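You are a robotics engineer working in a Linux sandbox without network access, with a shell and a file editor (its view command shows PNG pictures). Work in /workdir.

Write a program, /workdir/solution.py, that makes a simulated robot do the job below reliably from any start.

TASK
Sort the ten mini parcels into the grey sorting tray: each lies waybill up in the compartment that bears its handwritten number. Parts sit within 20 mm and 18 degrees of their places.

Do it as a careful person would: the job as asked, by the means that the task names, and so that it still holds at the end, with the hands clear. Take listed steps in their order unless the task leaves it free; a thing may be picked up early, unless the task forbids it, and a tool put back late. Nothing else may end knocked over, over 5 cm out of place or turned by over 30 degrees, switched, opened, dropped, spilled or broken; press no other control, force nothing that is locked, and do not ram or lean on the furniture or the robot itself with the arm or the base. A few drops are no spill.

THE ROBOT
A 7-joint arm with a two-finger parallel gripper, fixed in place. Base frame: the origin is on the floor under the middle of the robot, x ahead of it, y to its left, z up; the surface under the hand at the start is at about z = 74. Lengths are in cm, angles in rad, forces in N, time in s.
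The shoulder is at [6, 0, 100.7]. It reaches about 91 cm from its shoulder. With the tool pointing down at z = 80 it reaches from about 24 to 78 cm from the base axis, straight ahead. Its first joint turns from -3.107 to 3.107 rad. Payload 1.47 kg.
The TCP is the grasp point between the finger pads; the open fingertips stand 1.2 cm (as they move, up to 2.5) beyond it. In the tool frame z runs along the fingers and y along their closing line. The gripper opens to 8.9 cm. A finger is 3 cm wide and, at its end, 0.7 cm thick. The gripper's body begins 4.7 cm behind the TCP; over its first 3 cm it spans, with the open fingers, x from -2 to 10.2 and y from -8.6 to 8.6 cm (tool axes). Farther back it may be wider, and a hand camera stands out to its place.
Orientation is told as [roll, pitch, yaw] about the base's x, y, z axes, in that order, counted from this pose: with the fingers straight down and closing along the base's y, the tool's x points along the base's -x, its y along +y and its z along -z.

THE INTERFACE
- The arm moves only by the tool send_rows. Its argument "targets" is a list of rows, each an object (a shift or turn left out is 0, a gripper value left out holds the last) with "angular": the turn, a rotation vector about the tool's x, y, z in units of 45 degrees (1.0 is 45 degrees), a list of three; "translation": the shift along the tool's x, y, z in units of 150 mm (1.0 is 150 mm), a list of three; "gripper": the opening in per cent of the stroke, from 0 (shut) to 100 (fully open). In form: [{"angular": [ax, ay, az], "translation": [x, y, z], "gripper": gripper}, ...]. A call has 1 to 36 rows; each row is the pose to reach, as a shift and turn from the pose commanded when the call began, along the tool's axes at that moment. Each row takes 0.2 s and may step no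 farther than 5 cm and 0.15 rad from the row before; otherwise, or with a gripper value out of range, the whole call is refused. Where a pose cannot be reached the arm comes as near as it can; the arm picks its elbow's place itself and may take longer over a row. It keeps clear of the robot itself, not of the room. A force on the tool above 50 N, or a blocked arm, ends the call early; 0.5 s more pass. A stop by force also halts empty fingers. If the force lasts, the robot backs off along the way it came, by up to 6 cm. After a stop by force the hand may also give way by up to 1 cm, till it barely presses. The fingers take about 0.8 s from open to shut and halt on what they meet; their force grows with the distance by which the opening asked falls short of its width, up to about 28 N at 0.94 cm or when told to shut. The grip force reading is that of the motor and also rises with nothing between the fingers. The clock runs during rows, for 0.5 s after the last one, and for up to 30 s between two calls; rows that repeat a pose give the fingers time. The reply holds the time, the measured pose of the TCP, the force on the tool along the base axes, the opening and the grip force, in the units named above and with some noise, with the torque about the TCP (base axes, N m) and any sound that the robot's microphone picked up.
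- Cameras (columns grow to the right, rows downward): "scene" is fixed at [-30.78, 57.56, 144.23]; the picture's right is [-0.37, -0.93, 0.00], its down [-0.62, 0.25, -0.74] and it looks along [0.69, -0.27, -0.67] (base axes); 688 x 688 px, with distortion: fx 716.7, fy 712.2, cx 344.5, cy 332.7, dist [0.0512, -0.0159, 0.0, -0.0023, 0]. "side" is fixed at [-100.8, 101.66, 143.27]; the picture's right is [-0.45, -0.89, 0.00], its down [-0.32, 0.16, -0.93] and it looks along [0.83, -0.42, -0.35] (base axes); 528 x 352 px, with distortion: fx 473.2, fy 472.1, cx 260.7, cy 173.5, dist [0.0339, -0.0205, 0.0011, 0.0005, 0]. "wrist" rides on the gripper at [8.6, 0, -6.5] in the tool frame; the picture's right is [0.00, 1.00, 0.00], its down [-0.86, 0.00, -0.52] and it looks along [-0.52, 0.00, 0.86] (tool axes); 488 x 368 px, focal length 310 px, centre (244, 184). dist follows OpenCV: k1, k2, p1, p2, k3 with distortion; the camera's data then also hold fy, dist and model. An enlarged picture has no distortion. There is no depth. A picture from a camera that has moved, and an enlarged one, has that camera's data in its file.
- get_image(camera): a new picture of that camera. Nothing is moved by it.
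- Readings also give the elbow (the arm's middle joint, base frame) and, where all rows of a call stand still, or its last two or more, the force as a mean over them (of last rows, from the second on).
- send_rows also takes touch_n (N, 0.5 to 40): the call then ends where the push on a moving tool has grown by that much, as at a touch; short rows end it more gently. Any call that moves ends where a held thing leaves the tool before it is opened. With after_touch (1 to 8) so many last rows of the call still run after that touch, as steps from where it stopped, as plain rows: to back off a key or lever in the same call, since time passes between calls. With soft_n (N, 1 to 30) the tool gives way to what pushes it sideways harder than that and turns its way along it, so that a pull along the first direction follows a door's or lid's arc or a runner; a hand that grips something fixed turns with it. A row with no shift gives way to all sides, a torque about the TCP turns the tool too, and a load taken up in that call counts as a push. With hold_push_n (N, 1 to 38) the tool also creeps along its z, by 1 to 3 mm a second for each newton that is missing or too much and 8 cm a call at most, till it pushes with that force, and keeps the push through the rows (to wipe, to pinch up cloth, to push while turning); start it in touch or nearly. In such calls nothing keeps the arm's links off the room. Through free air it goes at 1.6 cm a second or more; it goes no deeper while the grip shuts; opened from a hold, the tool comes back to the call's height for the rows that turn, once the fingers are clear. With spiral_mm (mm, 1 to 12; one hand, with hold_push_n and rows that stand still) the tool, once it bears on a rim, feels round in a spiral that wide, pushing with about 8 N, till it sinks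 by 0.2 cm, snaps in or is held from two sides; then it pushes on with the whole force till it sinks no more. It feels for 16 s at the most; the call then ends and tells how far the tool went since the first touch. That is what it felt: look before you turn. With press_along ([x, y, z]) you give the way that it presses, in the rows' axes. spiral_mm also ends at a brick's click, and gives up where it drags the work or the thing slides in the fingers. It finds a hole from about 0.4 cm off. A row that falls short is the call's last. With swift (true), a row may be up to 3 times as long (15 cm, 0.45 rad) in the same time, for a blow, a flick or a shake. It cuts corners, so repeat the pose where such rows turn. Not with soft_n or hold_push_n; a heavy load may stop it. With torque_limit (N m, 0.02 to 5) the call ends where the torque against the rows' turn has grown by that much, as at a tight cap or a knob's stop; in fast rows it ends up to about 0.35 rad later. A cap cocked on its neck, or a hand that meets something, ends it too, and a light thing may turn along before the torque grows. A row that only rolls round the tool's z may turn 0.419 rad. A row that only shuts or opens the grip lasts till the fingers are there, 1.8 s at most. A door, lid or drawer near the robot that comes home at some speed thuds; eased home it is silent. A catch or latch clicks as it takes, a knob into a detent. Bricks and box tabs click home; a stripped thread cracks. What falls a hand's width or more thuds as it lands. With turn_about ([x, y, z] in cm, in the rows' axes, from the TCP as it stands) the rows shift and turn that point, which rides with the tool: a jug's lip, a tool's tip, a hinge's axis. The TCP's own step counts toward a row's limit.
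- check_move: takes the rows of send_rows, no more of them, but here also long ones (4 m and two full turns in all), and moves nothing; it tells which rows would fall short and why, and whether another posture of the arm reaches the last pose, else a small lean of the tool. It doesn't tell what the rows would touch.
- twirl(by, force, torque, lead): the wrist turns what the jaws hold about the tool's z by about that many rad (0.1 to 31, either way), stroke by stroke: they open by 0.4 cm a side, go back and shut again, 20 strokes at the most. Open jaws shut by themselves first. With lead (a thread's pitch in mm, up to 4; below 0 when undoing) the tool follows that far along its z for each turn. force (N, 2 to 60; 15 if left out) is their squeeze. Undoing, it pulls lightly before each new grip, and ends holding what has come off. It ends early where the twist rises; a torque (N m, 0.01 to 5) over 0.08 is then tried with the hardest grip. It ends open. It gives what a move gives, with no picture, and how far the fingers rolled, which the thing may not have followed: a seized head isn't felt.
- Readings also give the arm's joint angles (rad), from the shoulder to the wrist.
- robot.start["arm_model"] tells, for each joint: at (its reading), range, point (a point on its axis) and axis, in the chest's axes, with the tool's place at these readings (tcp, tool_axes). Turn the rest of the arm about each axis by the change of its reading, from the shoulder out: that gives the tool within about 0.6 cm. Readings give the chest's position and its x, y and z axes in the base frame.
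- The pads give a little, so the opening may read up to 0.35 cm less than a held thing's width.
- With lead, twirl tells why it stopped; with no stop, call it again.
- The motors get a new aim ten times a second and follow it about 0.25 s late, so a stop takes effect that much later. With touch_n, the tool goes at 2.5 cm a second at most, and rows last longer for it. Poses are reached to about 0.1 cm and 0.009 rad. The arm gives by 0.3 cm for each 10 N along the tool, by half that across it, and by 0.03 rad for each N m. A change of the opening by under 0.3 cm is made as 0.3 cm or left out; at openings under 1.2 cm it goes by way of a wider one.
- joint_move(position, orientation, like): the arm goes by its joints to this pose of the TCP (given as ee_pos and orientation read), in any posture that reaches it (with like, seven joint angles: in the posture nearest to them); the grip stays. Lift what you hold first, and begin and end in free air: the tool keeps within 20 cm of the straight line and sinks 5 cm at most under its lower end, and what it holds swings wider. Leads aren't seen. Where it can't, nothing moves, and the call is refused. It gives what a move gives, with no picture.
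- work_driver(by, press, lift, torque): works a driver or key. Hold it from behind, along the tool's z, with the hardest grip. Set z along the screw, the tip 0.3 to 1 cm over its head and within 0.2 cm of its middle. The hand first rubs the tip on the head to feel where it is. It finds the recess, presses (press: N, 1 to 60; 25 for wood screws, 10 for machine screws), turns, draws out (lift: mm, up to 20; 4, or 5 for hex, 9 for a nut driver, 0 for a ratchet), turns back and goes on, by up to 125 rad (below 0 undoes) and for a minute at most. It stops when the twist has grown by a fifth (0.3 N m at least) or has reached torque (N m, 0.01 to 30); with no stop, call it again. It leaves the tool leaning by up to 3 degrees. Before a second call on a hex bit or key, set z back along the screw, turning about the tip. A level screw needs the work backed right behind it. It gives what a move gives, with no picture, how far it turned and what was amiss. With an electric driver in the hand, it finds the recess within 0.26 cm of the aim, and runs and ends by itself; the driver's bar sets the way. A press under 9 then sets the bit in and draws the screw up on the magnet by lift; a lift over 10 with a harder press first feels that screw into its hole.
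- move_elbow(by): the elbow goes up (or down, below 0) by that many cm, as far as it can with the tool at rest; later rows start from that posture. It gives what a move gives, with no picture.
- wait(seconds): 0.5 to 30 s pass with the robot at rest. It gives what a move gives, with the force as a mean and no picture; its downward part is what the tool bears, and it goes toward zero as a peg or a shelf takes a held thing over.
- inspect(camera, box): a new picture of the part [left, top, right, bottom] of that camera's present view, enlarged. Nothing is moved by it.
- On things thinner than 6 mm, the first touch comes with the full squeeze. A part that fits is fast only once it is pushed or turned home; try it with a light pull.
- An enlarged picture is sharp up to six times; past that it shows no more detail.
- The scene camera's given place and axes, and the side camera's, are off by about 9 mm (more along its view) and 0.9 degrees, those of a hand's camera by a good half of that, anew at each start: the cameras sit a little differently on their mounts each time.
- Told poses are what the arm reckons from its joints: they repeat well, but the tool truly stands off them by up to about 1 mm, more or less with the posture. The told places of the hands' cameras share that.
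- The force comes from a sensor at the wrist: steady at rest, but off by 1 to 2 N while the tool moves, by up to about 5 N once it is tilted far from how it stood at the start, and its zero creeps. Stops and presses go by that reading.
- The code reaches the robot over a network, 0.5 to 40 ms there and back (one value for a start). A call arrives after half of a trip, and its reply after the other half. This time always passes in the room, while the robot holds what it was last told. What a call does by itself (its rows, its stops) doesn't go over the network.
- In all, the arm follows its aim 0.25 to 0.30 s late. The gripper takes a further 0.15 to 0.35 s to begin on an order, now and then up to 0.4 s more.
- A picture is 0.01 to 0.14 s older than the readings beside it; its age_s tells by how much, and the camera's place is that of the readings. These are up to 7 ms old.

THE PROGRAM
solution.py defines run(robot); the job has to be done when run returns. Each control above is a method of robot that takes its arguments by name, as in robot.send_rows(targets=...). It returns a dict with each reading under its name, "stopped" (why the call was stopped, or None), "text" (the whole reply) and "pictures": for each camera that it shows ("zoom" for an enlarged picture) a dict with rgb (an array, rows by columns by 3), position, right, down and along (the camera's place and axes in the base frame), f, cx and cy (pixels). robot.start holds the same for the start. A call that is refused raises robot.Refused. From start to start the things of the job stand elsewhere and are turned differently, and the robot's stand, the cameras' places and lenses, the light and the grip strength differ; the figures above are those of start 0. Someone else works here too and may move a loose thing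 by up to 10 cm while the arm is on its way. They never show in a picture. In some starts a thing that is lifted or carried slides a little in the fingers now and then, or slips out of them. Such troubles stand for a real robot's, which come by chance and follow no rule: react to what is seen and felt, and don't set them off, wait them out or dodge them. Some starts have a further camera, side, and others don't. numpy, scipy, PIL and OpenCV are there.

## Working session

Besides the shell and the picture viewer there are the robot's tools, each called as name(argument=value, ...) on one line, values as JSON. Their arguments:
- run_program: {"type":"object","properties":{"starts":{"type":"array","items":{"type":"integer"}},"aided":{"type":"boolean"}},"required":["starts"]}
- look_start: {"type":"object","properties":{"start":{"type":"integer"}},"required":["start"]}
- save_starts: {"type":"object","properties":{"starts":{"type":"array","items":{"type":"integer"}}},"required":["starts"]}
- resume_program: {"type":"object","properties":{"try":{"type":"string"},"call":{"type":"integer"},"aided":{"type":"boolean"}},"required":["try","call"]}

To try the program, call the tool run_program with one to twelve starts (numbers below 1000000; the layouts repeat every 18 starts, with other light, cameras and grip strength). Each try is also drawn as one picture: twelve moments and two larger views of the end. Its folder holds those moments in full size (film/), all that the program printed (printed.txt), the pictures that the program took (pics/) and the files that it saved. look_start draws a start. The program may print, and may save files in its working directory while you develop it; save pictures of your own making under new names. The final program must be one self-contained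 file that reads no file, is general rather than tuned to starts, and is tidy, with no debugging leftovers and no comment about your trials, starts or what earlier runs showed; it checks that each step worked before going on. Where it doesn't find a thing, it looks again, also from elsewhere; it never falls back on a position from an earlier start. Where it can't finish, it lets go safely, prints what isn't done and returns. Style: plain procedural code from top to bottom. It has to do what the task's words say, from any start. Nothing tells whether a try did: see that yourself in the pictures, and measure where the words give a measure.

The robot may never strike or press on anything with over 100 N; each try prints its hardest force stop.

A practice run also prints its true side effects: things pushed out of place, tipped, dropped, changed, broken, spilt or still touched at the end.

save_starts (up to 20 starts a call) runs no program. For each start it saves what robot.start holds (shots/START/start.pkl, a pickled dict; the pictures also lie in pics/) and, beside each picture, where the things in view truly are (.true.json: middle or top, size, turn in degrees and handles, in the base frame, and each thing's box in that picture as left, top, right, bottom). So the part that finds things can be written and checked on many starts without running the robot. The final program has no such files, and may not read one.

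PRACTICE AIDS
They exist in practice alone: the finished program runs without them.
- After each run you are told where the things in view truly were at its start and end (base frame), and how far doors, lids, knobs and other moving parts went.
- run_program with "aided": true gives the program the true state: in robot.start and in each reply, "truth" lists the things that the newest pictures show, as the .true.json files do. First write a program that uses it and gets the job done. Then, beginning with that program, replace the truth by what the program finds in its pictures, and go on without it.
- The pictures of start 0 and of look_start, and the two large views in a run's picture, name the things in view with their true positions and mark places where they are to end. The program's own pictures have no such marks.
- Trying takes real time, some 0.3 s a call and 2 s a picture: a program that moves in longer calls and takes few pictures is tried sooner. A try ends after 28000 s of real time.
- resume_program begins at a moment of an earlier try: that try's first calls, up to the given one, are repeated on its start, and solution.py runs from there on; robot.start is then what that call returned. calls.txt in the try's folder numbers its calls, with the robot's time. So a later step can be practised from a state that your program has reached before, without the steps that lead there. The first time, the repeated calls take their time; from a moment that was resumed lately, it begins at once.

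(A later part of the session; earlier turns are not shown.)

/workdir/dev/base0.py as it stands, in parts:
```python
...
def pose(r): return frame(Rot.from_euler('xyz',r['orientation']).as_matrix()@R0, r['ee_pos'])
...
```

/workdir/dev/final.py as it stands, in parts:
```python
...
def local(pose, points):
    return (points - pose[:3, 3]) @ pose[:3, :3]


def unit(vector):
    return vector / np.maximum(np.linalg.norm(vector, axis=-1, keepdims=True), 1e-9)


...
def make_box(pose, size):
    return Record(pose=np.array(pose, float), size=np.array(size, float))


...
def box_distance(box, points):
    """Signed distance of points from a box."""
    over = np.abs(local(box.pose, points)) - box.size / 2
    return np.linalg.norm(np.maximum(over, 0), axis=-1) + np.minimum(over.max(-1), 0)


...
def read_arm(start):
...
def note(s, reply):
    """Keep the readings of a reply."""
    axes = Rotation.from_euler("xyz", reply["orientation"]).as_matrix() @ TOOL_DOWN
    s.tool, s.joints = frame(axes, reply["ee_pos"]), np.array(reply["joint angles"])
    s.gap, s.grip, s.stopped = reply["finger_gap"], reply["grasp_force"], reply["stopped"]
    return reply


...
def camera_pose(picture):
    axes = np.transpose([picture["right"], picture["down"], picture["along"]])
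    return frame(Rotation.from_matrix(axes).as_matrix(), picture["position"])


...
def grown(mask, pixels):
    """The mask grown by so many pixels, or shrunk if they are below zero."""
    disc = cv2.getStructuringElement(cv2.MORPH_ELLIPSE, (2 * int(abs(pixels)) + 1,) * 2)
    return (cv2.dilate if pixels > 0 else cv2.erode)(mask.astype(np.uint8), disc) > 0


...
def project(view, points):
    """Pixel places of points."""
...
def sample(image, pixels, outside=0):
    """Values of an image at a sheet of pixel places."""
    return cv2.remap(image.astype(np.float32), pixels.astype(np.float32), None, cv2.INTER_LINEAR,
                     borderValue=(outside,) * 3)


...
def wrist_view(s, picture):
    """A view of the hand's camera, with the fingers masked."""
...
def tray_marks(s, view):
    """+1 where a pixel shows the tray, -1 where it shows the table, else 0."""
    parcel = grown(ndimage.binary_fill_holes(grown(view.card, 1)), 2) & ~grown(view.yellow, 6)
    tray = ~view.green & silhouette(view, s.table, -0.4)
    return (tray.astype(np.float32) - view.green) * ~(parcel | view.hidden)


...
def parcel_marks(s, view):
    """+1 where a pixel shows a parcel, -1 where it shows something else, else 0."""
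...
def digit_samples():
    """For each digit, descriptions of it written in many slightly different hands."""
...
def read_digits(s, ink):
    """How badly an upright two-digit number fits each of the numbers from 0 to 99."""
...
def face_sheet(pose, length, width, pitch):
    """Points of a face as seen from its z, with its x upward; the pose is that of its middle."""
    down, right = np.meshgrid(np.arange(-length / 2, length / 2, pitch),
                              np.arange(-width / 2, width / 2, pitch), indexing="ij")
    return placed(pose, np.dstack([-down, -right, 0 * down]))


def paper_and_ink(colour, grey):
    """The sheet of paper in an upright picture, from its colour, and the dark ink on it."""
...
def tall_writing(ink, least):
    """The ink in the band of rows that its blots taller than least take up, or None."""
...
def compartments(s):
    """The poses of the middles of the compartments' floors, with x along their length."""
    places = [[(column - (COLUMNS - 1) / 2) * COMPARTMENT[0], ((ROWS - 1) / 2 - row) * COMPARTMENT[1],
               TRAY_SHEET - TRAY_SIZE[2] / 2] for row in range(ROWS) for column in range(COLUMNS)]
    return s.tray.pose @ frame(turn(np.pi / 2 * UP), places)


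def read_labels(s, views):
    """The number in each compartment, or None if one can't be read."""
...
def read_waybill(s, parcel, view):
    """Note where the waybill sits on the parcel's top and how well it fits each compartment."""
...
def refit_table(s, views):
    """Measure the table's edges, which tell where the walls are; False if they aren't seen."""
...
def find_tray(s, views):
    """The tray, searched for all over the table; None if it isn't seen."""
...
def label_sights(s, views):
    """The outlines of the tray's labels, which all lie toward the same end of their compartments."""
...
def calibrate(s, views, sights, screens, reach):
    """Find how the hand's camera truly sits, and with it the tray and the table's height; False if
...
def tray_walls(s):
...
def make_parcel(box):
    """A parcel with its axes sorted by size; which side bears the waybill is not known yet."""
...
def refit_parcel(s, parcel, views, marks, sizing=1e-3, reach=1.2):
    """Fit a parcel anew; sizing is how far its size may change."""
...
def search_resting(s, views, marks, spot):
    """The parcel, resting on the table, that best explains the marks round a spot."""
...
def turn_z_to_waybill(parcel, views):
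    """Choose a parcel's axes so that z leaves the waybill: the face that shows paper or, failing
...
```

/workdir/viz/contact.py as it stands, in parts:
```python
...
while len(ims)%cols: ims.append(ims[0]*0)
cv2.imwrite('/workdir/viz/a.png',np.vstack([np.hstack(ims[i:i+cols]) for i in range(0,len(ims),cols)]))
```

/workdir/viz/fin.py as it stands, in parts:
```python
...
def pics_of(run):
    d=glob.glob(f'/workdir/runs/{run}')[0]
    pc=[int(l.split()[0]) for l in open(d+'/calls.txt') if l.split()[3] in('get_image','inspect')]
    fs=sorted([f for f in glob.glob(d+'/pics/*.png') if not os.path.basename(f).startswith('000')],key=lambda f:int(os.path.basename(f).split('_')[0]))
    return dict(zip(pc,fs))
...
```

run_program(starts=[39,40,41,45,46,110])

```text
start 39: the program ran to its end; ended at 807 s after 582 calls; force stops 0; side effects: none; picture: runs/027_start39/film.png
truly, at the start (base frame, cm): 
truly, at the end (base frame, cm): sorting tray middle [48.9, 27.8, 74.9], turned -51.0 degrees; mini parcel middle [35.1, 35.3, 76.4], turned -50.0 degrees; mini parcel middle [53.5, 12.9, 76.2], turned 130.0 degrees; mini parcel middle [53.6, 31.6, 76.7], turned 130.0 degrees; mini parcel middle [44.3, 24.0, 76.5], turned -50.0 degrees; mini parcel middle [62.7, 20.5, 76.1], turned 129.0 degrees; mini parcel middle [44.4, 42.8, 76.3], turned -51.0 degrees; mini parcel middle [48.8, 37.1, 76.6], turned 129.0 degrees; mini parcel middle [39.8, 29.6, 76.8], turned -50.0 degrees; mini parcel middle [58.1, 26.1, 76.4], turned 128.0 degrees; mini parcel middle [48.9, 18.4, 76.1], turned 130.0 degrees
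Trying again: a parcel slipped out of the fingers.
All ten parcels lie waybill up in their compartments.

start 40: the program ran to its end; ended at 1040 s after 744 calls; force stops 0; side effects: none; picture: runs/027_start40/film.png
truly, at the start (base frame, cm): 
truly, at the end (base frame, cm): sorting tray middle [44.8, -2.9, 74.9], turned -85.0 degrees; mini parcel middle [37.5, 10.9, 76.4], turned -84.0 degrees; mini parcel middle [38.3, 3.8, 76.2], turned -85.0 degrees; mini parcel middle [50.7, -2.3, 76.7], turned 95.0 degrees; mini parcel middle [38.9, -3.4, 76.5], turned 96.0 degrees; mini parcel middle [52.0, -16.5, 76.1], turned -85.0 degrees; mini parcel middle [49.4, 12.0, 76.3], turned -85.0 degrees; mini parcel middle [50.1, 4.9, 76.6], turned 94.0 degrees; mini parcel middle [40.4, -17.7, 76.8], turned -84.0 degrees; mini parcel middle [51.5, -9.4, 76.4], turned -86.0 degrees; mini parcel middle [39.5, -10.6, 76.1], turned 96.0 degrees
Trying again: a parcel slipped out of the fingers.
Trying again: a parcel slipped out of the fingers.
Trying again: a parcel slipped out of the fingers.
All ten parcels lie waybill up in their compartments.

start 41: the program ran to its end; ended at 756 s after 537 calls; force stops 0; side effects: none; picture: runs/027_start41/film.png
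truly, at the start (base frame, cm): 
truly, at the end (base frame, cm): sorting tray middle [46.4, 31.1, 74.9], turned -44.0 degrees; mini parcel middle [32.1, 37.0, 76.4], turned -44.0 degrees; mini parcel middle [52.6, 16.8, 76.2], turned -44.0 degrees; mini parcel middle [50.7, 35.7, 76.7], turned -44.0 degrees; mini parcel middle [42.2, 26.9, 76.5], turned 136.0 degrees; mini parcel middle [60.6, 25.7, 76.1], turned -44.0 degrees; mini parcel middle [40.4, 45.6, 76.3], turned 136.0 degrees; mini parcel middle [45.5, 40.5, 76.6], turned 135.0 degrees; mini parcel middle [37.2, 32.0, 76.8], turned 136.0 degrees; mini parcel middle [55.6, 30.8, 76.4], turned 134.0 degrees; mini parcel middle [47.4, 21.9, 76.1], turned 137.0 degrees
All ten parcels lie waybill up in their compartments.

start 45: the program ran to its end; ended at 831 s after 586 calls; force stops 0; side effects: none; picture: runs/027_start45/film.png
truly, at the start (base frame, cm): 
truly, at the end (base frame, cm): sorting tray middle [45.0, 41.5, 74.9], turned -41.0 degrees; mini parcel middle [29.9, 46.9, 76.4], turned 138.0 degrees; mini parcel middle [51.9, 27.6, 76.2], turned -42.0 degrees; mini parcel middle [49.1, 46.1, 76.7], turned -42.0 degrees; mini parcel middle [41.2, 37.1, 76.5], turned 139.0 degrees; mini parcel middle [59.6, 36.3, 76.1], turned -41.0 degrees; mini parcel middle [38.1, 55.4, 76.3], turned -42.0 degrees; mini parcel middle [43.6, 50.8, 76.6], turned 138.0 degrees; mini parcel middle [35.8, 41.8, 76.8], turned -40.0 degrees; mini parcel middle [54.3, 41.1, 76.4], turned -42.0 degrees; mini parcel middle [46.5, 32.4, 76.1], turned 138.0 degrees
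Trying again: a parcel does not sit in the fingers as it should.
Trying again: a parcel slipped out of the fingers.
All ten parcels lie waybill up in their compartments.

start 46: the program ran to its end; ended at 848 s after 591 calls; force stops 0; side effects: none; picture: runs/027_start46/film.png
truly, at the start (base frame, cm): 
truly, at the end (base frame, cm): sorting tray middle [44.7, 32.4, 74.9], turned -46.0 degrees; mini parcel middle [30.4, 38.8, 76.4], turned 134.0 degrees; mini parcel middle [50.4, 18.0, 76.2], turned -46.0 degrees; mini parcel middle [49.1, 36.7, 76.7], turned -47.0 degrees; mini parcel middle [40.5, 28.2, 76.5], turned 134.0 degrees; mini parcel middle [58.7, 26.2, 76.1], turned 134.0 degrees; mini parcel middle [38.8, 46.8, 76.3], turned 133.0 degrees; mini parcel middle [43.9, 41.7, 76.6], turned 133.0 degrees; mini parcel middle [35.4, 33.3, 76.8], turned 135.0 degrees; mini parcel middle [54.0, 31.3, 76.4], turned 132.0 degrees; mini parcel middle [45.3, 23.0, 76.1], turned -46.0 degrees
Trying again: a parcel was not where the fingers went for it.
Trying again: a parcel slipped out of the fingers.
All ten parcels lie waybill up in their compartments.

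start 110: the program ran to its end; ended at 796 s after 565 calls; force stops 0; side effects: none; picture: runs/027_start110/film.png
truly, at the start (base frame, cm): 
truly, at the end (base frame, cm): sorting tray middle [45.4, 9.4, 74.9], turned 3.0 degrees; mini parcel middle [30.8, 2.8, 76.4], turned 3.0 degrees; mini parcel middle [59.9, 4.5, 76.2], turned -176.0 degrees; mini parcel middle [45.0, 15.6, 76.7], turned 4.0 degrees; mini parcel middle [45.6, 3.5, 76.5], turned -177.0 degrees; mini parcel middle [59.3, 16.0, 76.1], turned 4.0 degrees; mini parcel middle [30.6, 14.5, 76.3], turned 3.0 degrees; mini parcel middle [37.8, 15.2, 76.6], turned -178.0 degrees; mini parcel middle [38.5, 3.1, 76.8], turned -177.0 degrees; mini parcel middle [52.1, 15.7, 76.4], turned -178.0 degrees; mini parcel middle [52.9, 4.2, 76.1], turned 3.0 degrees
Trying again: a parcel slipped out of the fingers.
All ten parcels lie waybill up in their compartments.
```

View /workdir/runs/027_start40/film.png

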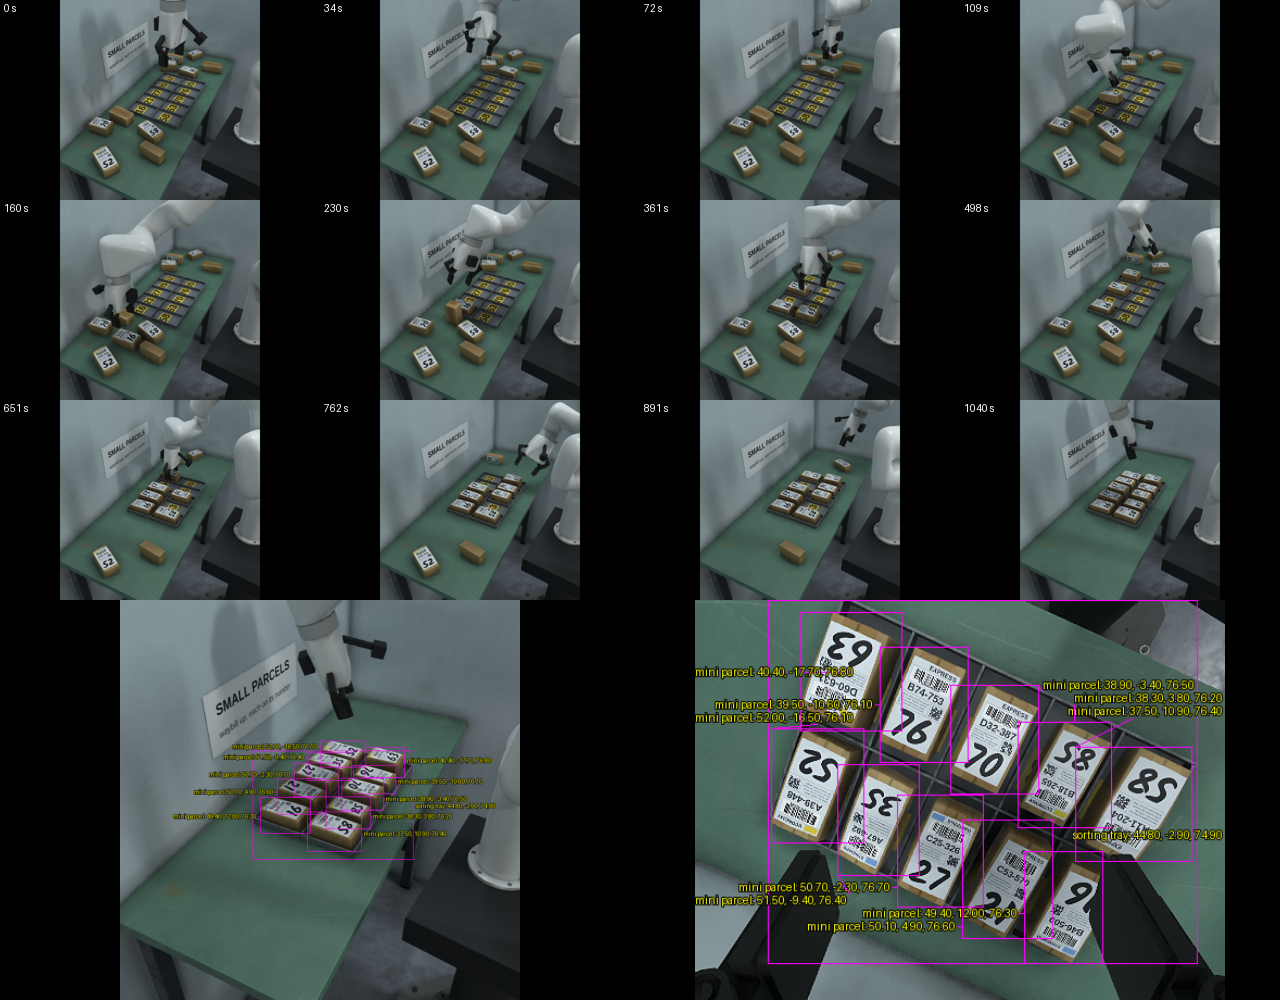

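```bash
cd /workdir && ls runs/027_start40/pics | grep -i zoom | grep png; grep inspect runs/027_start40/calls.txt; python3 - <<'EOF'
import glob,cv2,numpy as np,os
d='/workdir/runs/027_start40'
fs=sorted(glob.glob(d+'/pics/*zoom*.png'),key=lambda f:int(os.path.basename(f).split('_')[0]))
cs=[l.split() for l in open(d+'/calls.txt') if 'inspect' in l]
ims=[]
for f,c in zip(fs,cs):
    im=cv2.imread(f); k=320/max(im.shape[:2]); im=cv2.resize(im,None,fx=k,fy=k,interpolation=cv2.INTER_AREA)
    t=np.zeros((320,320,3),np.uint8); t[:im.shape[0],:im.shape[1]]=im[:320,:320]
    cv2.putText(t,f'{os.path.basename(f)[:3]} c{c[0]} {c[1]}s',(2,14),0,0.5,(0,255,255),1); ims.append(t)
while len(ims)%5: ims.append(ims[0]*0)
cv2.imwrite('/workdir/viz/a.png',np.vstack([np.hstack(ims[i:i+5]) for i in range(0,len(ims),5)]))
EOF
```

```text
070_zoom.png
139_zoom.png
229_zoom.png
257_zoom.png
287_zoom.png
323_zoom.png
406_zoom.png
463_zoom.png
493_zoom.png
537_zoom.png
566_zoom.png
606_zoom.png
696_zoom.png
774_zoom.png
59 65.5 s inspect
116 154.3 s inspect
196 271.8 s inspect
222 310.7 s inspect
250 352.8 s inspect
284 400.1 s inspect
362 508.5 s inspect
417 583.5 s inspect
445 628.2 s inspect
488 680.8 s inspect
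516 716.8 s inspect
554 765.1 s inspect
641 891.2 s inspect
717 999.5 s inspect
```

View /workdir/viz/a.png

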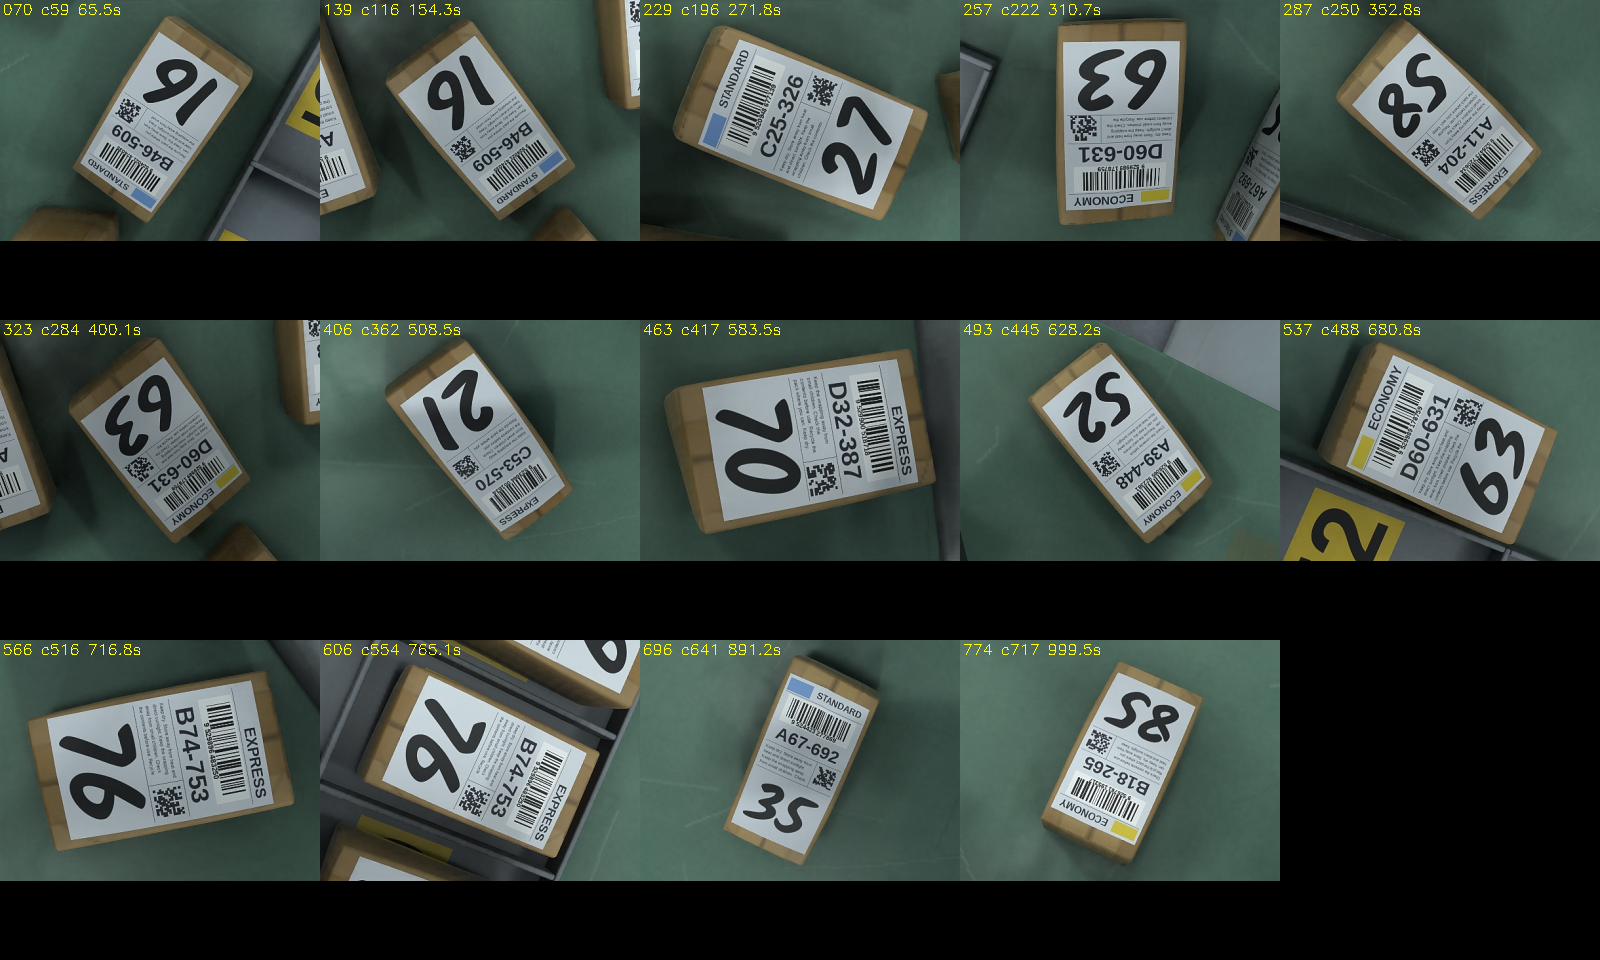

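```bash
cd /workdir && ls viz; cat viz/show.py | head -40; ls runs/027_start40/pics | head -30; cat runs/027_start40/pics/257_zoom.json; ls -d runs/*/pics.pkl | wc -l; ls -d runs/*/ | wc -l
```

```text
a.png
common.py
contact.py
d0.py
d1.py
d2.py
drops
drops.py
ends.py
f1.py
f2.py
f3.py
f4.py
f5.py
f6.py
fin.py
g1.py
g2.py
g3.py
g4.py
hand.py
iktest.py
layouts.pkl
m1.txt
m2.txt
mc.py
n1.py
ortho.py
s5.py
s6.py
s7.py
scenes0.png
scenes1.png
scenes2.png
show.py
st_022_18.pkl
st_022_19.pkl
st_022_20.pkl
st_022_21.pkl
st_022_22.pkl
st_022_23.pkl
t1.py
t2.py
t3.py
t4.py
t5.py
t6.py
exec(open('/workdir/viz/common.py').read())
R=Run(sys.argv[1]); ims=[]
for a in sys.argv[2:]:
    lo,hi=map(int,a.split('-')) if '-' in a else (int(a),int(a))
    for i in R.idx(lo,hi):
        s=R.state(i); v=R.view(i)
        if s.tray is None: ims.append(v.rgb[...,::-1].copy()); continue
        im=draw(v,s.parcels+[s.tray],parcel_marks(s,v)); cv2.putText(im,str(R.P[i][1]['call']),(5,20),0,0.7,(255,255,255),2)
        if os.environ.get('RAW'): ims.append(v.rgb[...,::-1].copy())
        ims.append(im)
sheet(ims,4 if os.environ.get('RAW') else 3)
000_scene.json
000_scene.png
000_side.json
000_side.png
000_wrist.json
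000_wrist.png
006_wrist.json
006_wrist.png
012_wrist.json
012_wrist.png
015_wrist.json
015_wrist.png
019_wrist.json
019_wrist.png
022_wrist.json
022_wrist.png
026_wrist.json
026_wrist.png
029_wrist.json
029_wrist.png
033_wrist.json
033_wrist.png
036_wrist.json
036_wrist.png
040_wrist.json
040_wrist.png
043_wrist.json
043_wrist.png
046_wrist.json
046_wrist.png
{"position": [62.55, -20.8, 99.4], "right": [0.4862, -0.8666, 0.1119], "down": [-0.8644, -0.4581, 0.2073], "along": [-0.1284, -0.1975, -0.9718], "f": 797.9, "cx": 231.1, "cy": 180.1, "age_s": 0.025}46
96
```

```bash
cd /workdir && cat viz/common.py; for f in g1 g2 g3 g4; do echo "--- $f"; cat viz/$f.py | head -50; done
```

```text
import pickle, sys, time, json, os
exec(open('/workdir/dev/final.py').read())
np.set_printoptions(precision=2,suppress=True,linewidth=170)
def draw(view,boxes,marks=None):
    im=view.rgb[...,::-1].copy()
    if marks is not None:
        im[marks==0]=im[marks==0]//2+np.array([90,0,0],'u1'); e=(marks>0)&~grown(marks>0,-1); im[e]=(0,255,255)
    for b in boxes:
        if local(view.pose,corners(b))[:,2].min()<1: continue
        p=project(view,corners(b))
        for i in range(8):
            for k in (1,2,4):
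                if not i&k: cv2.line(im,tuple((p[i]*8).astype(int)),tuple((p[i|k]*8).astype(int)),(0,0,255),1,cv2.LINE_AA,3)
    return im
def sheet(ims,cols=3,name='/workdir/viz/a.png'):
    ims=list(ims)
    while len(ims)%cols: ims.append(np.zeros_like(ims[0]))
    cv2.imwrite(name,np.vstack([np.hstack(ims[i:i+cols]) for i in range(0,len(ims),cols)]))
def load6(n):
    tp,ts,st,out=pickle.load(open(f'/workdir/runs/006_start{n}/data.pkl','rb'))
    s=Record(arm=read_arm(st),tray=None,parcels=[],correction=np.eye(4),floor=74.,gap=8.9,doubt=0,setbacks=[],chance=np.random.default_rng(0),impatient=False)
    note(s,st); s.mount=np.linalg.inv(s.tool)@camera_pose(st['pictures']['wrist'])
    p=st['pictures']['scene']; s.table=find_table(s,[make_view(p,colour_cast(p))]); s.cast=np.median([colour_cast(o[3]) for o in out],0)
    return s,[wrist_view(s,o[3]) for o in out]

import glob
class Run:
    def __init__(r,d):
        r.d=glob.glob(f'/workdir/runs/{d}*')[0]; r.P=pickle.load(open(r.d+'/pics.pkl','rb'))
        fs=[f for f in glob.glob(r.d+'/pics/*.png') if ('wrist' in f or 'zoom' in f) and not os.path.basename(f).startswith('000')]
        r.files=sorted(fs,key=lambda f:int(os.path.basename(f).split('_')[0]))
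        if len(r.files)!=len(r.P): print('count mismatch',len(r.files),len(r.P))
    def idx(r,lo,hi=None): return [i for i,(p,m) in enumerate(r.P) if lo<=m['call']<=(hi or lo)]
    def state(r,i):
        import copy
        s=Record(**copy.deepcopy(r.P[i][1]['state'])); s.chance=np.random.default_rng(0); s.doubt=getattr(s,"doubt",0); s.setbacks=getattr(s,"setbacks",[]); return s
    def pic(r,i): return dict(r.P[i][0],rgb=cv2.imread(r.files[i])[...,::-1].copy())
    def view(r,i,s=None):
        s0=r.state(i)
        if s is not None: s0.correction,s0.mount,s0.cast=s.correction,s.mount,s.cast
        return wrist_view(s0,r.pic(i))
--- g1
exec(open('/workdir/viz/common.py').read())
ims=[]
for run in ('024_start38','024_start20','024_start56','024_start74'):
    r=Run(run); lines=open(r.d+'/log.txt').read().split('\n')
    import re
    cs=[int(re.search(r'c(\d+)\]',l)[1]) for l in lines if 'hold shift' in l]
    out=[]
    for c in cs:
        i=r.idx(c)[-1]; s=r.state(i); v=r.view(i)
        if not out:
            base=[r.view(k,s) for k in range(3,16)]; parts=[p for _,_,p in label_sights(s,base)[:10]]
        sights=[(v,label_marks(v),p) for p in parts]
        f=fit_box(s.tray,sights,[1,1,1e-3,1e-4,1e-4,1e-4]+[1e-3]*3,tray_walls(s)+[make_box(p.pose,p.size+0.6) for p in s.parcels],reach=0.6)
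        d=(f.box.pose-s.tray.pose)[:3,3]
        out.append([c,f.good,*(d@s.tray.pose[:3,:3])[:2],*(d@s.tool[:3,:3])[:2]])
        if run=='024_start38' and c in(502,518): ims.append(cv2.resize(draw(v,tray_walls(s)+[p(s.tray) for p in parts]),None,fx=2,fy=2))
    print(run); print(np.array(out).T)
sheet(ims,2)
--- g2
exec(open('/workdir/viz/common.py').read())
import re
A=[]
for d in sorted(glob.glob('/workdir/runs/012*')+glob.glob('/workdir/runs/02[14]*')):
    P=pickle.load(open(d+'/pics.pkl','rb')); tool={m['call']:m['state'] for p,m in P}; sh=np.zeros(3); tn=np.zeros(3); rows=[]
    for l in open(d+'/log.txt'):
        m=re.search(r'c(\d+)\]',l)
        if not m: continue
        c=int(m[1]); V=lambda x:np.array(x.split(),float)
        if 'STUDY' in l: sh=np.zeros(3); tn=np.zeros(3)
        m=re.search(r'hold shift \[(.*?)\] turn \[(.*?)\]',l)
        if m: sh=sh+V(m[1]); tn=tn+V(m[2])
        m=re.search(r'lowered True dz (-?[\d.]+)',l)
        if m: dz=float(m[1])
        m=re.search(r'placed #(\d+).*sorted True \[(.*?)\]',l)
        if m:
            s=Record(**tool[c]); e=compartments(s)[0][:3,:2]@V(m[2])[:2]; e=e@s.tool[:3,:2]
            rows.append([int(m[1]),*e,*sh[[0,2]],tn[1],dz])
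    rows=np.array(rows); print(d[14:],'mean',rows[:,1:].mean(0),'sd',rows[:,1:3].std(0)); A.append(rows)
A=np.vstack(A); print(A[:,1:].mean(0),A[:,1:].std(0))
for n in np.unique(A[:,0]): print(n,A[A[:,0]==n,1:].mean(0),A[A[:,0]==n,1].std().round(2))
X=np.c_[A[:,3:6],np.ones(len(A))]; print('ex ~ shx shz turn 1',np.linalg.lstsq(X,A[:,1],rcond=None)[0])
print(A[np.argsort(-np.abs(A[:,1]))[:14]])
--- g3
exec(open('/workdir/viz/common.py').read())
r=Run('024_start38'); ims=[]
for c in (496,502,507,513,518,524):
    i=r.idx(c)[-1]; s=r.state(i); C=compartments(s)[s.numbers.index(52)]; T=np.linalg.inv(C)@s.tool
    print(c,'tool',T[:3,3],'x',T[:3,0],end=' ')
    if s.held:
        Pp=np.linalg.inv(C)@s.held[0].pose; print('parcel',Pp[:3,3],Pp[:3,0],s.held[1].hold[:3,3],end='')
    print()
    ims.append(r.pic(i)['rgb'])
sheet([cv2.resize(np.dstack([ims[0][...,1],ims[k][...,1],ims[k][...,1]])[80:,100:420],None,fx=2.5,fy=2.5) for k in (1,2,3,4)],2)
--- g4
exec(open('/workdir/viz/common.py').read())
import re
def print_features(view, mask):
    grey = view.rgb[..., 1].astype(np.float32) + 4
    even = np.clip(128 * grey / cv2.GaussianBlur(grey, (0, 0), 12), 0, 255).astype(np.uint8)
    spots, looks = cv2.SIFT_create().detectAndCompute(even, (mask & ~view.hidden).astype(np.uint8))
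    return np.array([spot.pt for spot in spots]), looks

def track_top(box, before, after):
    top = make_box(box.pose @ frame(origin=box.size[2] / 2 * UP), (box.size - 0.8) * [1, 1, 0])
    old, old_looks = print_features(before, silhouette(before, top) & ~grown(before.hidden, 6))
    new, new_looks = print_features(after, silhouette(before, top, 3.0))
    if min(len(old), len(new)) < 10:
        return None,0
    pairs = cv2.BFMatcher().knnMatch(old_looks, new_looks, 2)
    pairs = [(a.queryIdx, a.trainIdx) for a, b in pairs if a.distance < 0.8 * b.distance]
    if len(pairs) < 10: return None,0
    first, second = np.transpose(pairs)
    rays = np.c_[(old[first] - before.centre) / before.f, np.ones(len(first))] @ before.pose[:3, :3].T
    eye, rays = local(box.pose, before.pose[:3, 3]), rays @ box.pose[:3, :3]
    points = eye + rays * (box.size[2] / 2 - eye[2]) / rays[:, 2:]
    agree = cv2.findHomography(old[first], new[second], cv2.RANSAC, 1.5)[1].ravel() > 0
    if agree.sum() < 10: return None,agree.sum()
    carried = after.pose @ np.linalg.inv(before.pose) @ box.pose
    def misses(step):
        pixels = project(after, placed(carried @ nudge(step), points[agree]))
        return np.r_[(pixels - new[second[agree]]).ravel(), step * [0.3, 0.3, 0.3, 3, 3, 3]]
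    return carried @ nudge(optimize.least_squares(misses, np.zeros(6)).x),agree.sum()
ims=[]
for run in ('024_start38','024_start20','024_start56','024_start74','021_start7'):
    r=Run(run); ref=None; print(run)
    for l in open(r.d+'/log.txt'):
        m=re.search(r'c(\d+)\]',l)
        if not m: continue
        c=int(m[1])
        if 'refit 1 views' in l: ref=c
        if 'hold shift' in l:
            i,j=r.idx(ref)[-1],r.idx(c)[-1]; s0,s=r.state(i),r.state(j)
            p0=min(s0.parcels,key=lambda p:np.linalg.norm(p.pose[:3,3]-s0.tool[:3,3]))
            pose,n=track_top(p0,r.view(i),r.view(j)); h0=s.held[1].hold
            if pose is None: print('\n',c,'FAIL',n,end=''); ims+=[r.pic(i)['rgb'][...,::-1],r.pic(j)['rgb'][...,::-1]]; continue
            h=np.linalg.inv(s.tool)@pose
            print('\n',c,n,'new',h[:3,3]-h0[:3,3],np.degrees(Rotation.from_matrix(h[:3,:3]@h0[:3,:3].T).as_rotvec()).round(1),'old',l[l.index('shift')+6:l.index('gap')],end='')
        if 'lowered' in l and 'tray True' in last: print(l[l.index('lowered')+7:l.index(' F ')],end='')
        if 'plan' in l: last=l
    print()
if ims: sheet(ims,4)
```

```bash
cd /workdir && cat > viz/zooms.py <<'EOF'
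# rebuild (state, parcel, zoom picture) for each close-up of runs without debug state
exec(open('/workdir/viz/common.py').read())
DIG=digit_samples()
def pic(f): return dict(json.load(open(f[:-3]+'json')),rgb=cv2.imread(f)[...,::-1].copy())
st=pickle.load(open(glob.glob('/workdir/shots/0/start.pkl')[0],'rb'))
os.makedirs('/workdir/viz/zs',exist_ok=True)
for d in sorted(sum([glob.glob('/workdir/runs/'+a) for a in sys.argv[1:]],[])):
    name=os.path.basename(d)
    if os.path.exists(f'/workdir/viz/zs/{name}.pkl'): continue
    fs=sorted([f for f in glob.glob(d+'/pics/*.png') if not os.path.basename(f).startswith('000')],key=lambda f:int(os.path.basename(f).split('_')[0]))
    s=Record(arm=read_arm(st),tray=None,parcels=[],correction=np.eye(4),floor=74.,gap=8.9,doubt=2.5,digits=DIG)
    note(s,st); s.mount=np.linalg.inv(s.tool)@camera_pose(st['pictures']['wrist'])
    P=[pic(f) for f in fs[:16]]
    s.cast=np.median([c for c in map(colour_cast,P[3:14]) if c is not None],0)
    refit_table(s,[wrist_view(s,p) for p in P[:3]])
    s.tray=find_tray(s,[wrist_view(s,p) for p in P[3:14]])
    views=[wrist_view(s,p) for p in P[3:]]
    calibrate(s,views,[(v,tray_marks(s,v),whole) for v in views],(),1.8)
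    calibrate(s,views,label_sights(s,views),tray_walls(s),0.6)
    s.numbers=read_labels(s,views); refit_table(s,views); s.doubt=0
    out=[]; line=[]
    for k,f in enumerate(fs):
        if 'zoom' not in f: continue
        z=wrist_view(s,pic(f)); vs=[wrist_view(s,pic(g)) for g in fs[k-3:k] if 'zoom' not in g]
        ray=z.pose[:3,:3]@np.r_[(np.array(z.rgb.shape[1::-1])/2-z.centre)/z.f,1]
        spot=z.pose[:3,3]+ray*(s.floor+2.2-z.pose[2,3])/ray[2]
        marks=[parcel_marks(s,v) for v in vs]
        if box_distance(s.tray,spot)<1.5: continue
        p=make_parcel(refit_parcel(s,search_resting(s,vs,marks,spot),vs,marks,0.4,0.8).box)
        turn_z_to_waybill(p,vs)
        out.append((make_box(p.pose,p.size),f))
        ok=read_waybill(s,p,z)
        line.append(f"{s.numbers[p.misfit.argmin()]}:{np.sort(p.misfit)[0]:.2f}/{np.sort(p.misfit)[1]:.2f}" if ok else 'FAIL')
    s.digits=None
    pickle.dump((s,out,fs[3:16]),open(f'/workdir/viz/zs/{name}.pkl','wb'))
    print(name,s.numbers,*line,flush=True)
EOF
time python3 viz/zooms.py 027_start40
```

```text
027_start40 [55, 76, 70, 99, 58, 52, 35, 27, 21, 16] 16:0.08/0.31 16:0.08/0.31 27:0.07/0.17 58:0.27/0.28 58:0.12/0.24 58:0.27/0.28 21:0.10/0.32 70:0.06/0.15 52:0.12/0.22 58:0.27/0.28 76:0.07/0.19 35:0.15/0.25 35:0.19/0.26
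real	0m4.158s
user	0m5.847s
sys	0m0.243s
```

```bash
cd /workdir && cat > viz/lab.py <<'EOF'
exec(open('/workdir/viz/common.py').read())
DIG=digit_samples()
def pic(f): return dict(json.load(open(f[:-3]+'json')),rgb=cv2.imread(f)[...,::-1].copy())
s,out,fs=pickle.load(open(f'/workdir/viz/zs/{sys.argv[1]}.pkl','rb')); s.digits=DIG; s.doubt=2.5
views=[wrist_view(s,pic(f)) for f in fs]
cols=[]
for floor in compartments(s):
    col=[]
    for view in sorted(views, key=lambda view: abs(unit(local(floor, view.pose[:3, 3]))[1])):
        pixels = project(view, face_sheet(floor, 8, 6.6, 0.05))
        if len(col) < 6 and sample(view.hidden, pixels, 1).max() == 0:
            yellow = grown(grown(sample(view.yellow, pixels) > 0.5, 6), -6)
            paper, ink = paper_and_ink(yellow, sample(view.rgb[..., 1], pixels))
            ink = None if paper is None else tall_writing(ink, 35)
            if ink is not None:
                a,b=read_digits(s, ink), read_digits(s, ink[::-1, ::-1])
                im=sample(view.rgb,pixels)[...,::-1].astype('u1').copy(); m=np.dstack([paper*100+ink*155]*3).astype('u1')
                cv2.putText(m,f'{a.argmin()}:{a.min():.2f} {b.argmin()}:{b.min():.2f}',(0,12),0,0.42,(0,255,255),1)
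                col+=[im,m]
    while len(col)<6: col.append(np.zeros((160,132,3),'u1'))
    cols.append(np.vstack(col))
cv2.imwrite('/workdir/viz/a.png',np.hstack(cols))
EOF
python3 viz/lab.py 027_start40
```

```text
(no output)
```

View /workdir/viz/a.png

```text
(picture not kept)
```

```bash
cd /workdir && time python3 viz/zooms.py '02[2-7]_start*' 2>&1 | cut -c1-260
```

```text
022_start18 [85, 76, 70, 63, 58, 52, 35, 27, 21, 16] 16:0.08/0.31 21:0.10/0.33 58:0.12/0.25 52:0.13/0.23 76:0.07/0.19 63:0.10/0.27 27:0.07/0.17 70:0.07/0.15 85:0.12/0.20 35:0.14/0.21 16:0.08/0.31
022_start19 [85, 76, 70, 63, 58, 52, 35, 27, 21, 16] 16:0.08/0.31 70:0.06/0.15 58:0.13/0.25 27:0.07/0.17 52:0.12/0.23 21:0.10/0.33 76:0.06/0.18 63:0.10/0.27 85:0.11/0.19 85:0.12/0.20 35:0.14/0.21 52:0.12/0.23 27:0.07/0.17
022_start20 [16, 21, 27, 35, 52, 58, 63, 70, 76, 85] 63:0.10/0.27 58:0.12/0.25 70:0.06/0.15 76:0.06/0.18 16:0.08/0.31 52:0.13/0.22 27:0.07/0.18 85:0.12/0.20 85:0.12/0.20 76:0.07/0.18 21:0.09/0.32 35:0.15/0.21 70:0.06/0.15 70:0.06/0.15
022_start21 [85, 76, 70, 63, 58, 52, 35, 27, 21, 16] 16:0.08/0.31 70:0.06/0.15 58:0.12/0.24 52:0.12/0.22 21:0.10/0.33 76:0.07/0.18 63:0.10/0.27 27:0.07/0.17 85:0.12/0.20 35:0.14/0.21
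022_start22 [85, 76, 70, 63, 58, 52, 35, 27, 21, 16] 16:0.08/0.32 58:0.12/0.24 70:0.07/0.15 63:0.10/0.27 52:0.12/0.23 76:0.07/0.18 21:0.10/0.32 27:0.07/0.17 35:0.15/0.21 85:0.11/0.19
022_start23 [85, 76, 70, 63, 58, 52, 35, 27, 21, 16] 16:0.07/0.32 58:0.12/0.25 52:0.12/0.22 FAIL 70:0.06/0.15 70:0.06/0.15 63:0.10/0.27 63:0.10/0.27 21:0.09/0.32 27:0.07/0.17 27:0.07/0.16 35:0.14/0.21 76:0.07/0.18 85:0.12/0.20
024_start20 [16, 21, 27, 35, 52, 58, 63, 70, 76, 85] 58:0.12/0.25 70:0.06/0.15 76:0.07/0.18 16:0.08/0.31 52:0.12/0.23 27:0.07/0.17 85:0.12/0.20 63:0.10/0.27 21:0.10/0.32 35:0.15/0.21
024_start38 [85, 76, 70, 63, 58, 52, 35, 27, 21, 16] 63:0.10/0.26 58:0.12/0.25 27:0.07/0.17 70:0.07/0.15 76:0.06/0.19 16:0.09/0.31 52:0.12/0.22 85:0.11/0.19 21:0.10/0.33 35:0.15/0.21
024_start56 [16, 21, 27, 35, 52, 58, 63, 70, 76, 85] 63:0.10/0.27 58:0.13/0.25 52:0.13/0.23 70:0.06/0.15 27:0.07/0.17 76:0.06/0.18 16:0.07/0.32 85:0.12/0.20 35:0.14/0.21 21:0.09/0.33 58:0.12/0.25 85:0.12/0.20 70:0.06/0.15 52:0.12/0.23 52:0.12/0.23
024_start74 [16, 21, 27, 35, 52, 58, 63, 70, 76, 85] 63:0.10/0.27 58:0.12/0.24 70:0.06/0.15 76:0.07/0.18 16:0.08/0.31 52:0.12/0.23 27:0.06/0.17 27:0.07/0.17 85:0.12/0.20 35:0.14/0.21 21:0.09/0.33
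025_start27 [85, 76, 70, 63, 58, 52, 35, 27, 21, 16] 16:0.08/0.31 27:0.07/0.17 58:0.12/0.25 70:0.06/0.15 21:0.09/0.33 52:0.12/0.22 52:0.12/0.22 63:0.10/0.27 76:0.07/0.18 35:0.15/0.21 85:0.12/0.20
025_start28 [85, 76, 70, 63, 58, 52, 35, 27, 21, 16] 16:0.07/0.32 FAIL 58:0.12/0.25 27:0.07/0.16 63:0.09/0.27 52:0.12/0.23 21:0.09/0.33 76:0.06/0.18 35:0.14/0.21 85:0.12/0.20
025_start92 [16, 21, 27, 35, 52, 58, 63, 70, 76, 85] 63:0.10/0.27 58:0.12/0.24 70:0.06/0.15 76:0.07/0.18 16:0.09/0.31 52:0.12/0.22 27:0.07/0.17 85:0.12/0.20 21:0.10/0.32 35:0.15/0.21
026_start24 [85, 76, 70, 63, 58, 52, 35, 27, 21, 16] 63:0.10/0.27 58:0.12/0.25 FAIL 16:0.08/0.31 52:0.12/0.22 35:0.14/0.20 76:0.07/0.18 76:0.06/0.18 21:0.10/0.32 27:0.07/0.17 85:0.11/0.20 76:0.06/0.18
026_start25 [85, 76, 70, 63, 58, 52, 35, 27, 21, 16] 16:0.07/0.32 58:0.12/0.25 58:0.12/0.25 52:0.12/0.23 63:0.10/0.27 70:0.06/0.15 21:0.09/0.32 76:0.06/0.18 35:0.15/0.21 27:0.07/0.16 85:0.12/0.20
026_start26 [85, 76, 70, 63, 58, 52, 35, 27, 21, 16] 16:0.08/0.31 58:0.12/0.25 52:0.13/0.22 21:0.10/0.32 70:0.07/0.15 76:0.06/0.18 63:0.10/0.27 27:0.07/0.17 35:0.15/0.21 85:0.12/0.20
026_start29 [85, 76, 70, 63, 58, 52, 35, 27, 21, 16] 16:0.08/0.31 16:0.08/0.32 58:0.12/0.24 70:0.06/0.15 63:0.10/0.27 52:0.13/0.23 76:0.06/0.18 35:0.14/0.21 27:0.07/0.17 85:0.12/0.20 21:0.10/0.33 52:0.12/0.22
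026_start30 [85, 76, 70, 63, 58, 52, 35, 27, 21, 16] 16:0.08/0.32 58:0.12/0.25 52:0.12/0.23 76:0.06/0.17 21:0.10/0.33 70:0.06/0.15 27:0.07/0.17 63:0.09/0.27 85:0.12/0.20 35:0.14/0.21
026_start31 [85, 76, 70, 63, 58, 52, 35, 27, 21, 16] 16:0.08/0.31 58:0.13/0.25 70:0.06/0.14 63:0.10/0.27 52:0.12/0.22 76:0.06/0.19 35:0.14/0.21 27:0.07/0.16 85:0.13/0.21 21:0.09/0.32
026_start32 [85, 76, 70, 63, 58, 52, 35, 27, 21, 16] 16:0.08/0.31 27:0.07/0.16 63:0.10/0.27 58:0.12/0.24 70:0.06/0.15 52:0.12/0.22 76:0.07/0.18 21:0.09/0.33 85:0.12/0.20 35:0.15/0.21
026_start33 [85, 76, 70, 63, 58, 52, 35, 27, 21, 16] 16:0.08/0.31 27:0.07/0.17 63:0.10/0.27 FAIL 52:0.12/0.23 76:0.07/0.18 76:0.06/0.18 70:0.06/0.15 21:0.09/0.32 85:0.12/0.20 35:0.15/0.21
026_start34 [85, 76, 70, 63, 58, 52, 35, 27, 21, 16] 16:0.08/0.31 70:0.07/0.15 58:0.12/0.25 52:0.13/0.22 FAIL 76:0.06/0.18 35:0.14/0.21 27:0.07/0.16 85:0.11/0.20 21:0.10/0.33
026_start35 [85, 76, 70, 63, 58, 52, 35, 27, 21, 16] 63:0.09/0.27 58:0.12/0.24 27:0.07/0.17 16:0.08/0.31 70:0.06/0.15 21:0.10/0.33 52:0.12/0.23 76:0.06/0.18 35:0.14/0.21 85:0.12/0.20
026_start36 [85, 76, 70, 63, 58, 52, 35, 27, 21, 16] 16:0.07/0.32 27:0.07/0.16 63:0.09/0.27 58:0.12/0.24 70:0.06/0.14 52:0.12/0.22 76:0.06/0.18 21:0.09/0.33 85:0.12/0.20 35:0.15/0.21 70:0.06/0.15
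026_start37 [85, 76, 70, 63, 58, 52, 35, 27, 21, 16] 16:0.08/0.31 16:0.08/0.31 58:0.12/0.25 70:0.07/0.15 63:0.10/0.26 52:0.13/0.22 76:0.06/0.18 21:0.10/0.33 27:0.07/0.16 85:0.12/0.19 35:0.14/0.21
027_start110 [16, 21, 27, 35, 52, 58, 63, 70, 76, 85] 63:0.09/0.26 58:0.12/0.25 27:0.07/0.17 70:0.07/0.15 76:0.06/0.18 16:0.08/0.31 52:0.12/0.23 85:0.12/0.20 21:0.09/0.32 35:0.15/0.21 16:0.07/0.32
027_start39 [85, 76, 70, 63, 58, 52, 35, 27, 21, 16] 16:0.08/0.31 52:0.13/0.23 21:0.09/0.33 58:0.13/0.25 76:0.06/0.17 63:0.10/0.27 27:0.07/0.16 70:0.06/0.15 85:0.12/0.20 85:0.12/0.20 35:0.15/0.21
027_start41 [85, 76, 70, 63, 58, 52, 35, 27, 21, 16] 16:0.07/0.31 58:0.12/0.25 52:0.12/0.22 63:0.10/0.27 70:0.06/0.15 21:0.09/0.33 27:0.07/0.16 35:0.14/0.21 76:0.06/0.18 85:0.12/0.20
027_start45 [85, 76, 70, 63, 58, 52, 35, 27, 21, 16] 16:0.07/0.31 27:0.06/0.16 58:0.13/0.25 70:0.06/0.14 21:0.09/0.33 52:0.12/0.23 52:0.12/0.23 76:0.06/0.18 76:0.06/0.17 35:0.15/0.22 63:0.09/0.27 85:0.13/0.21
027_start46 [85, 76, 70, 63, 58, 52, 35, 27, 21, 16] 16:0.08/0.31 27:0.07/0.16 58:0.12/0.24 58:0.12/0.24 70:0.06/0.15 52:0.12/0.23 76:0.06/0.18 63:0.10/0.27 85:0.12/0.20 35:0.14/0.21 21:0.10/0.33 70:0.07/0.15
real	1m26.575s
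user	2m9.107s
sys	0m1.145s
```

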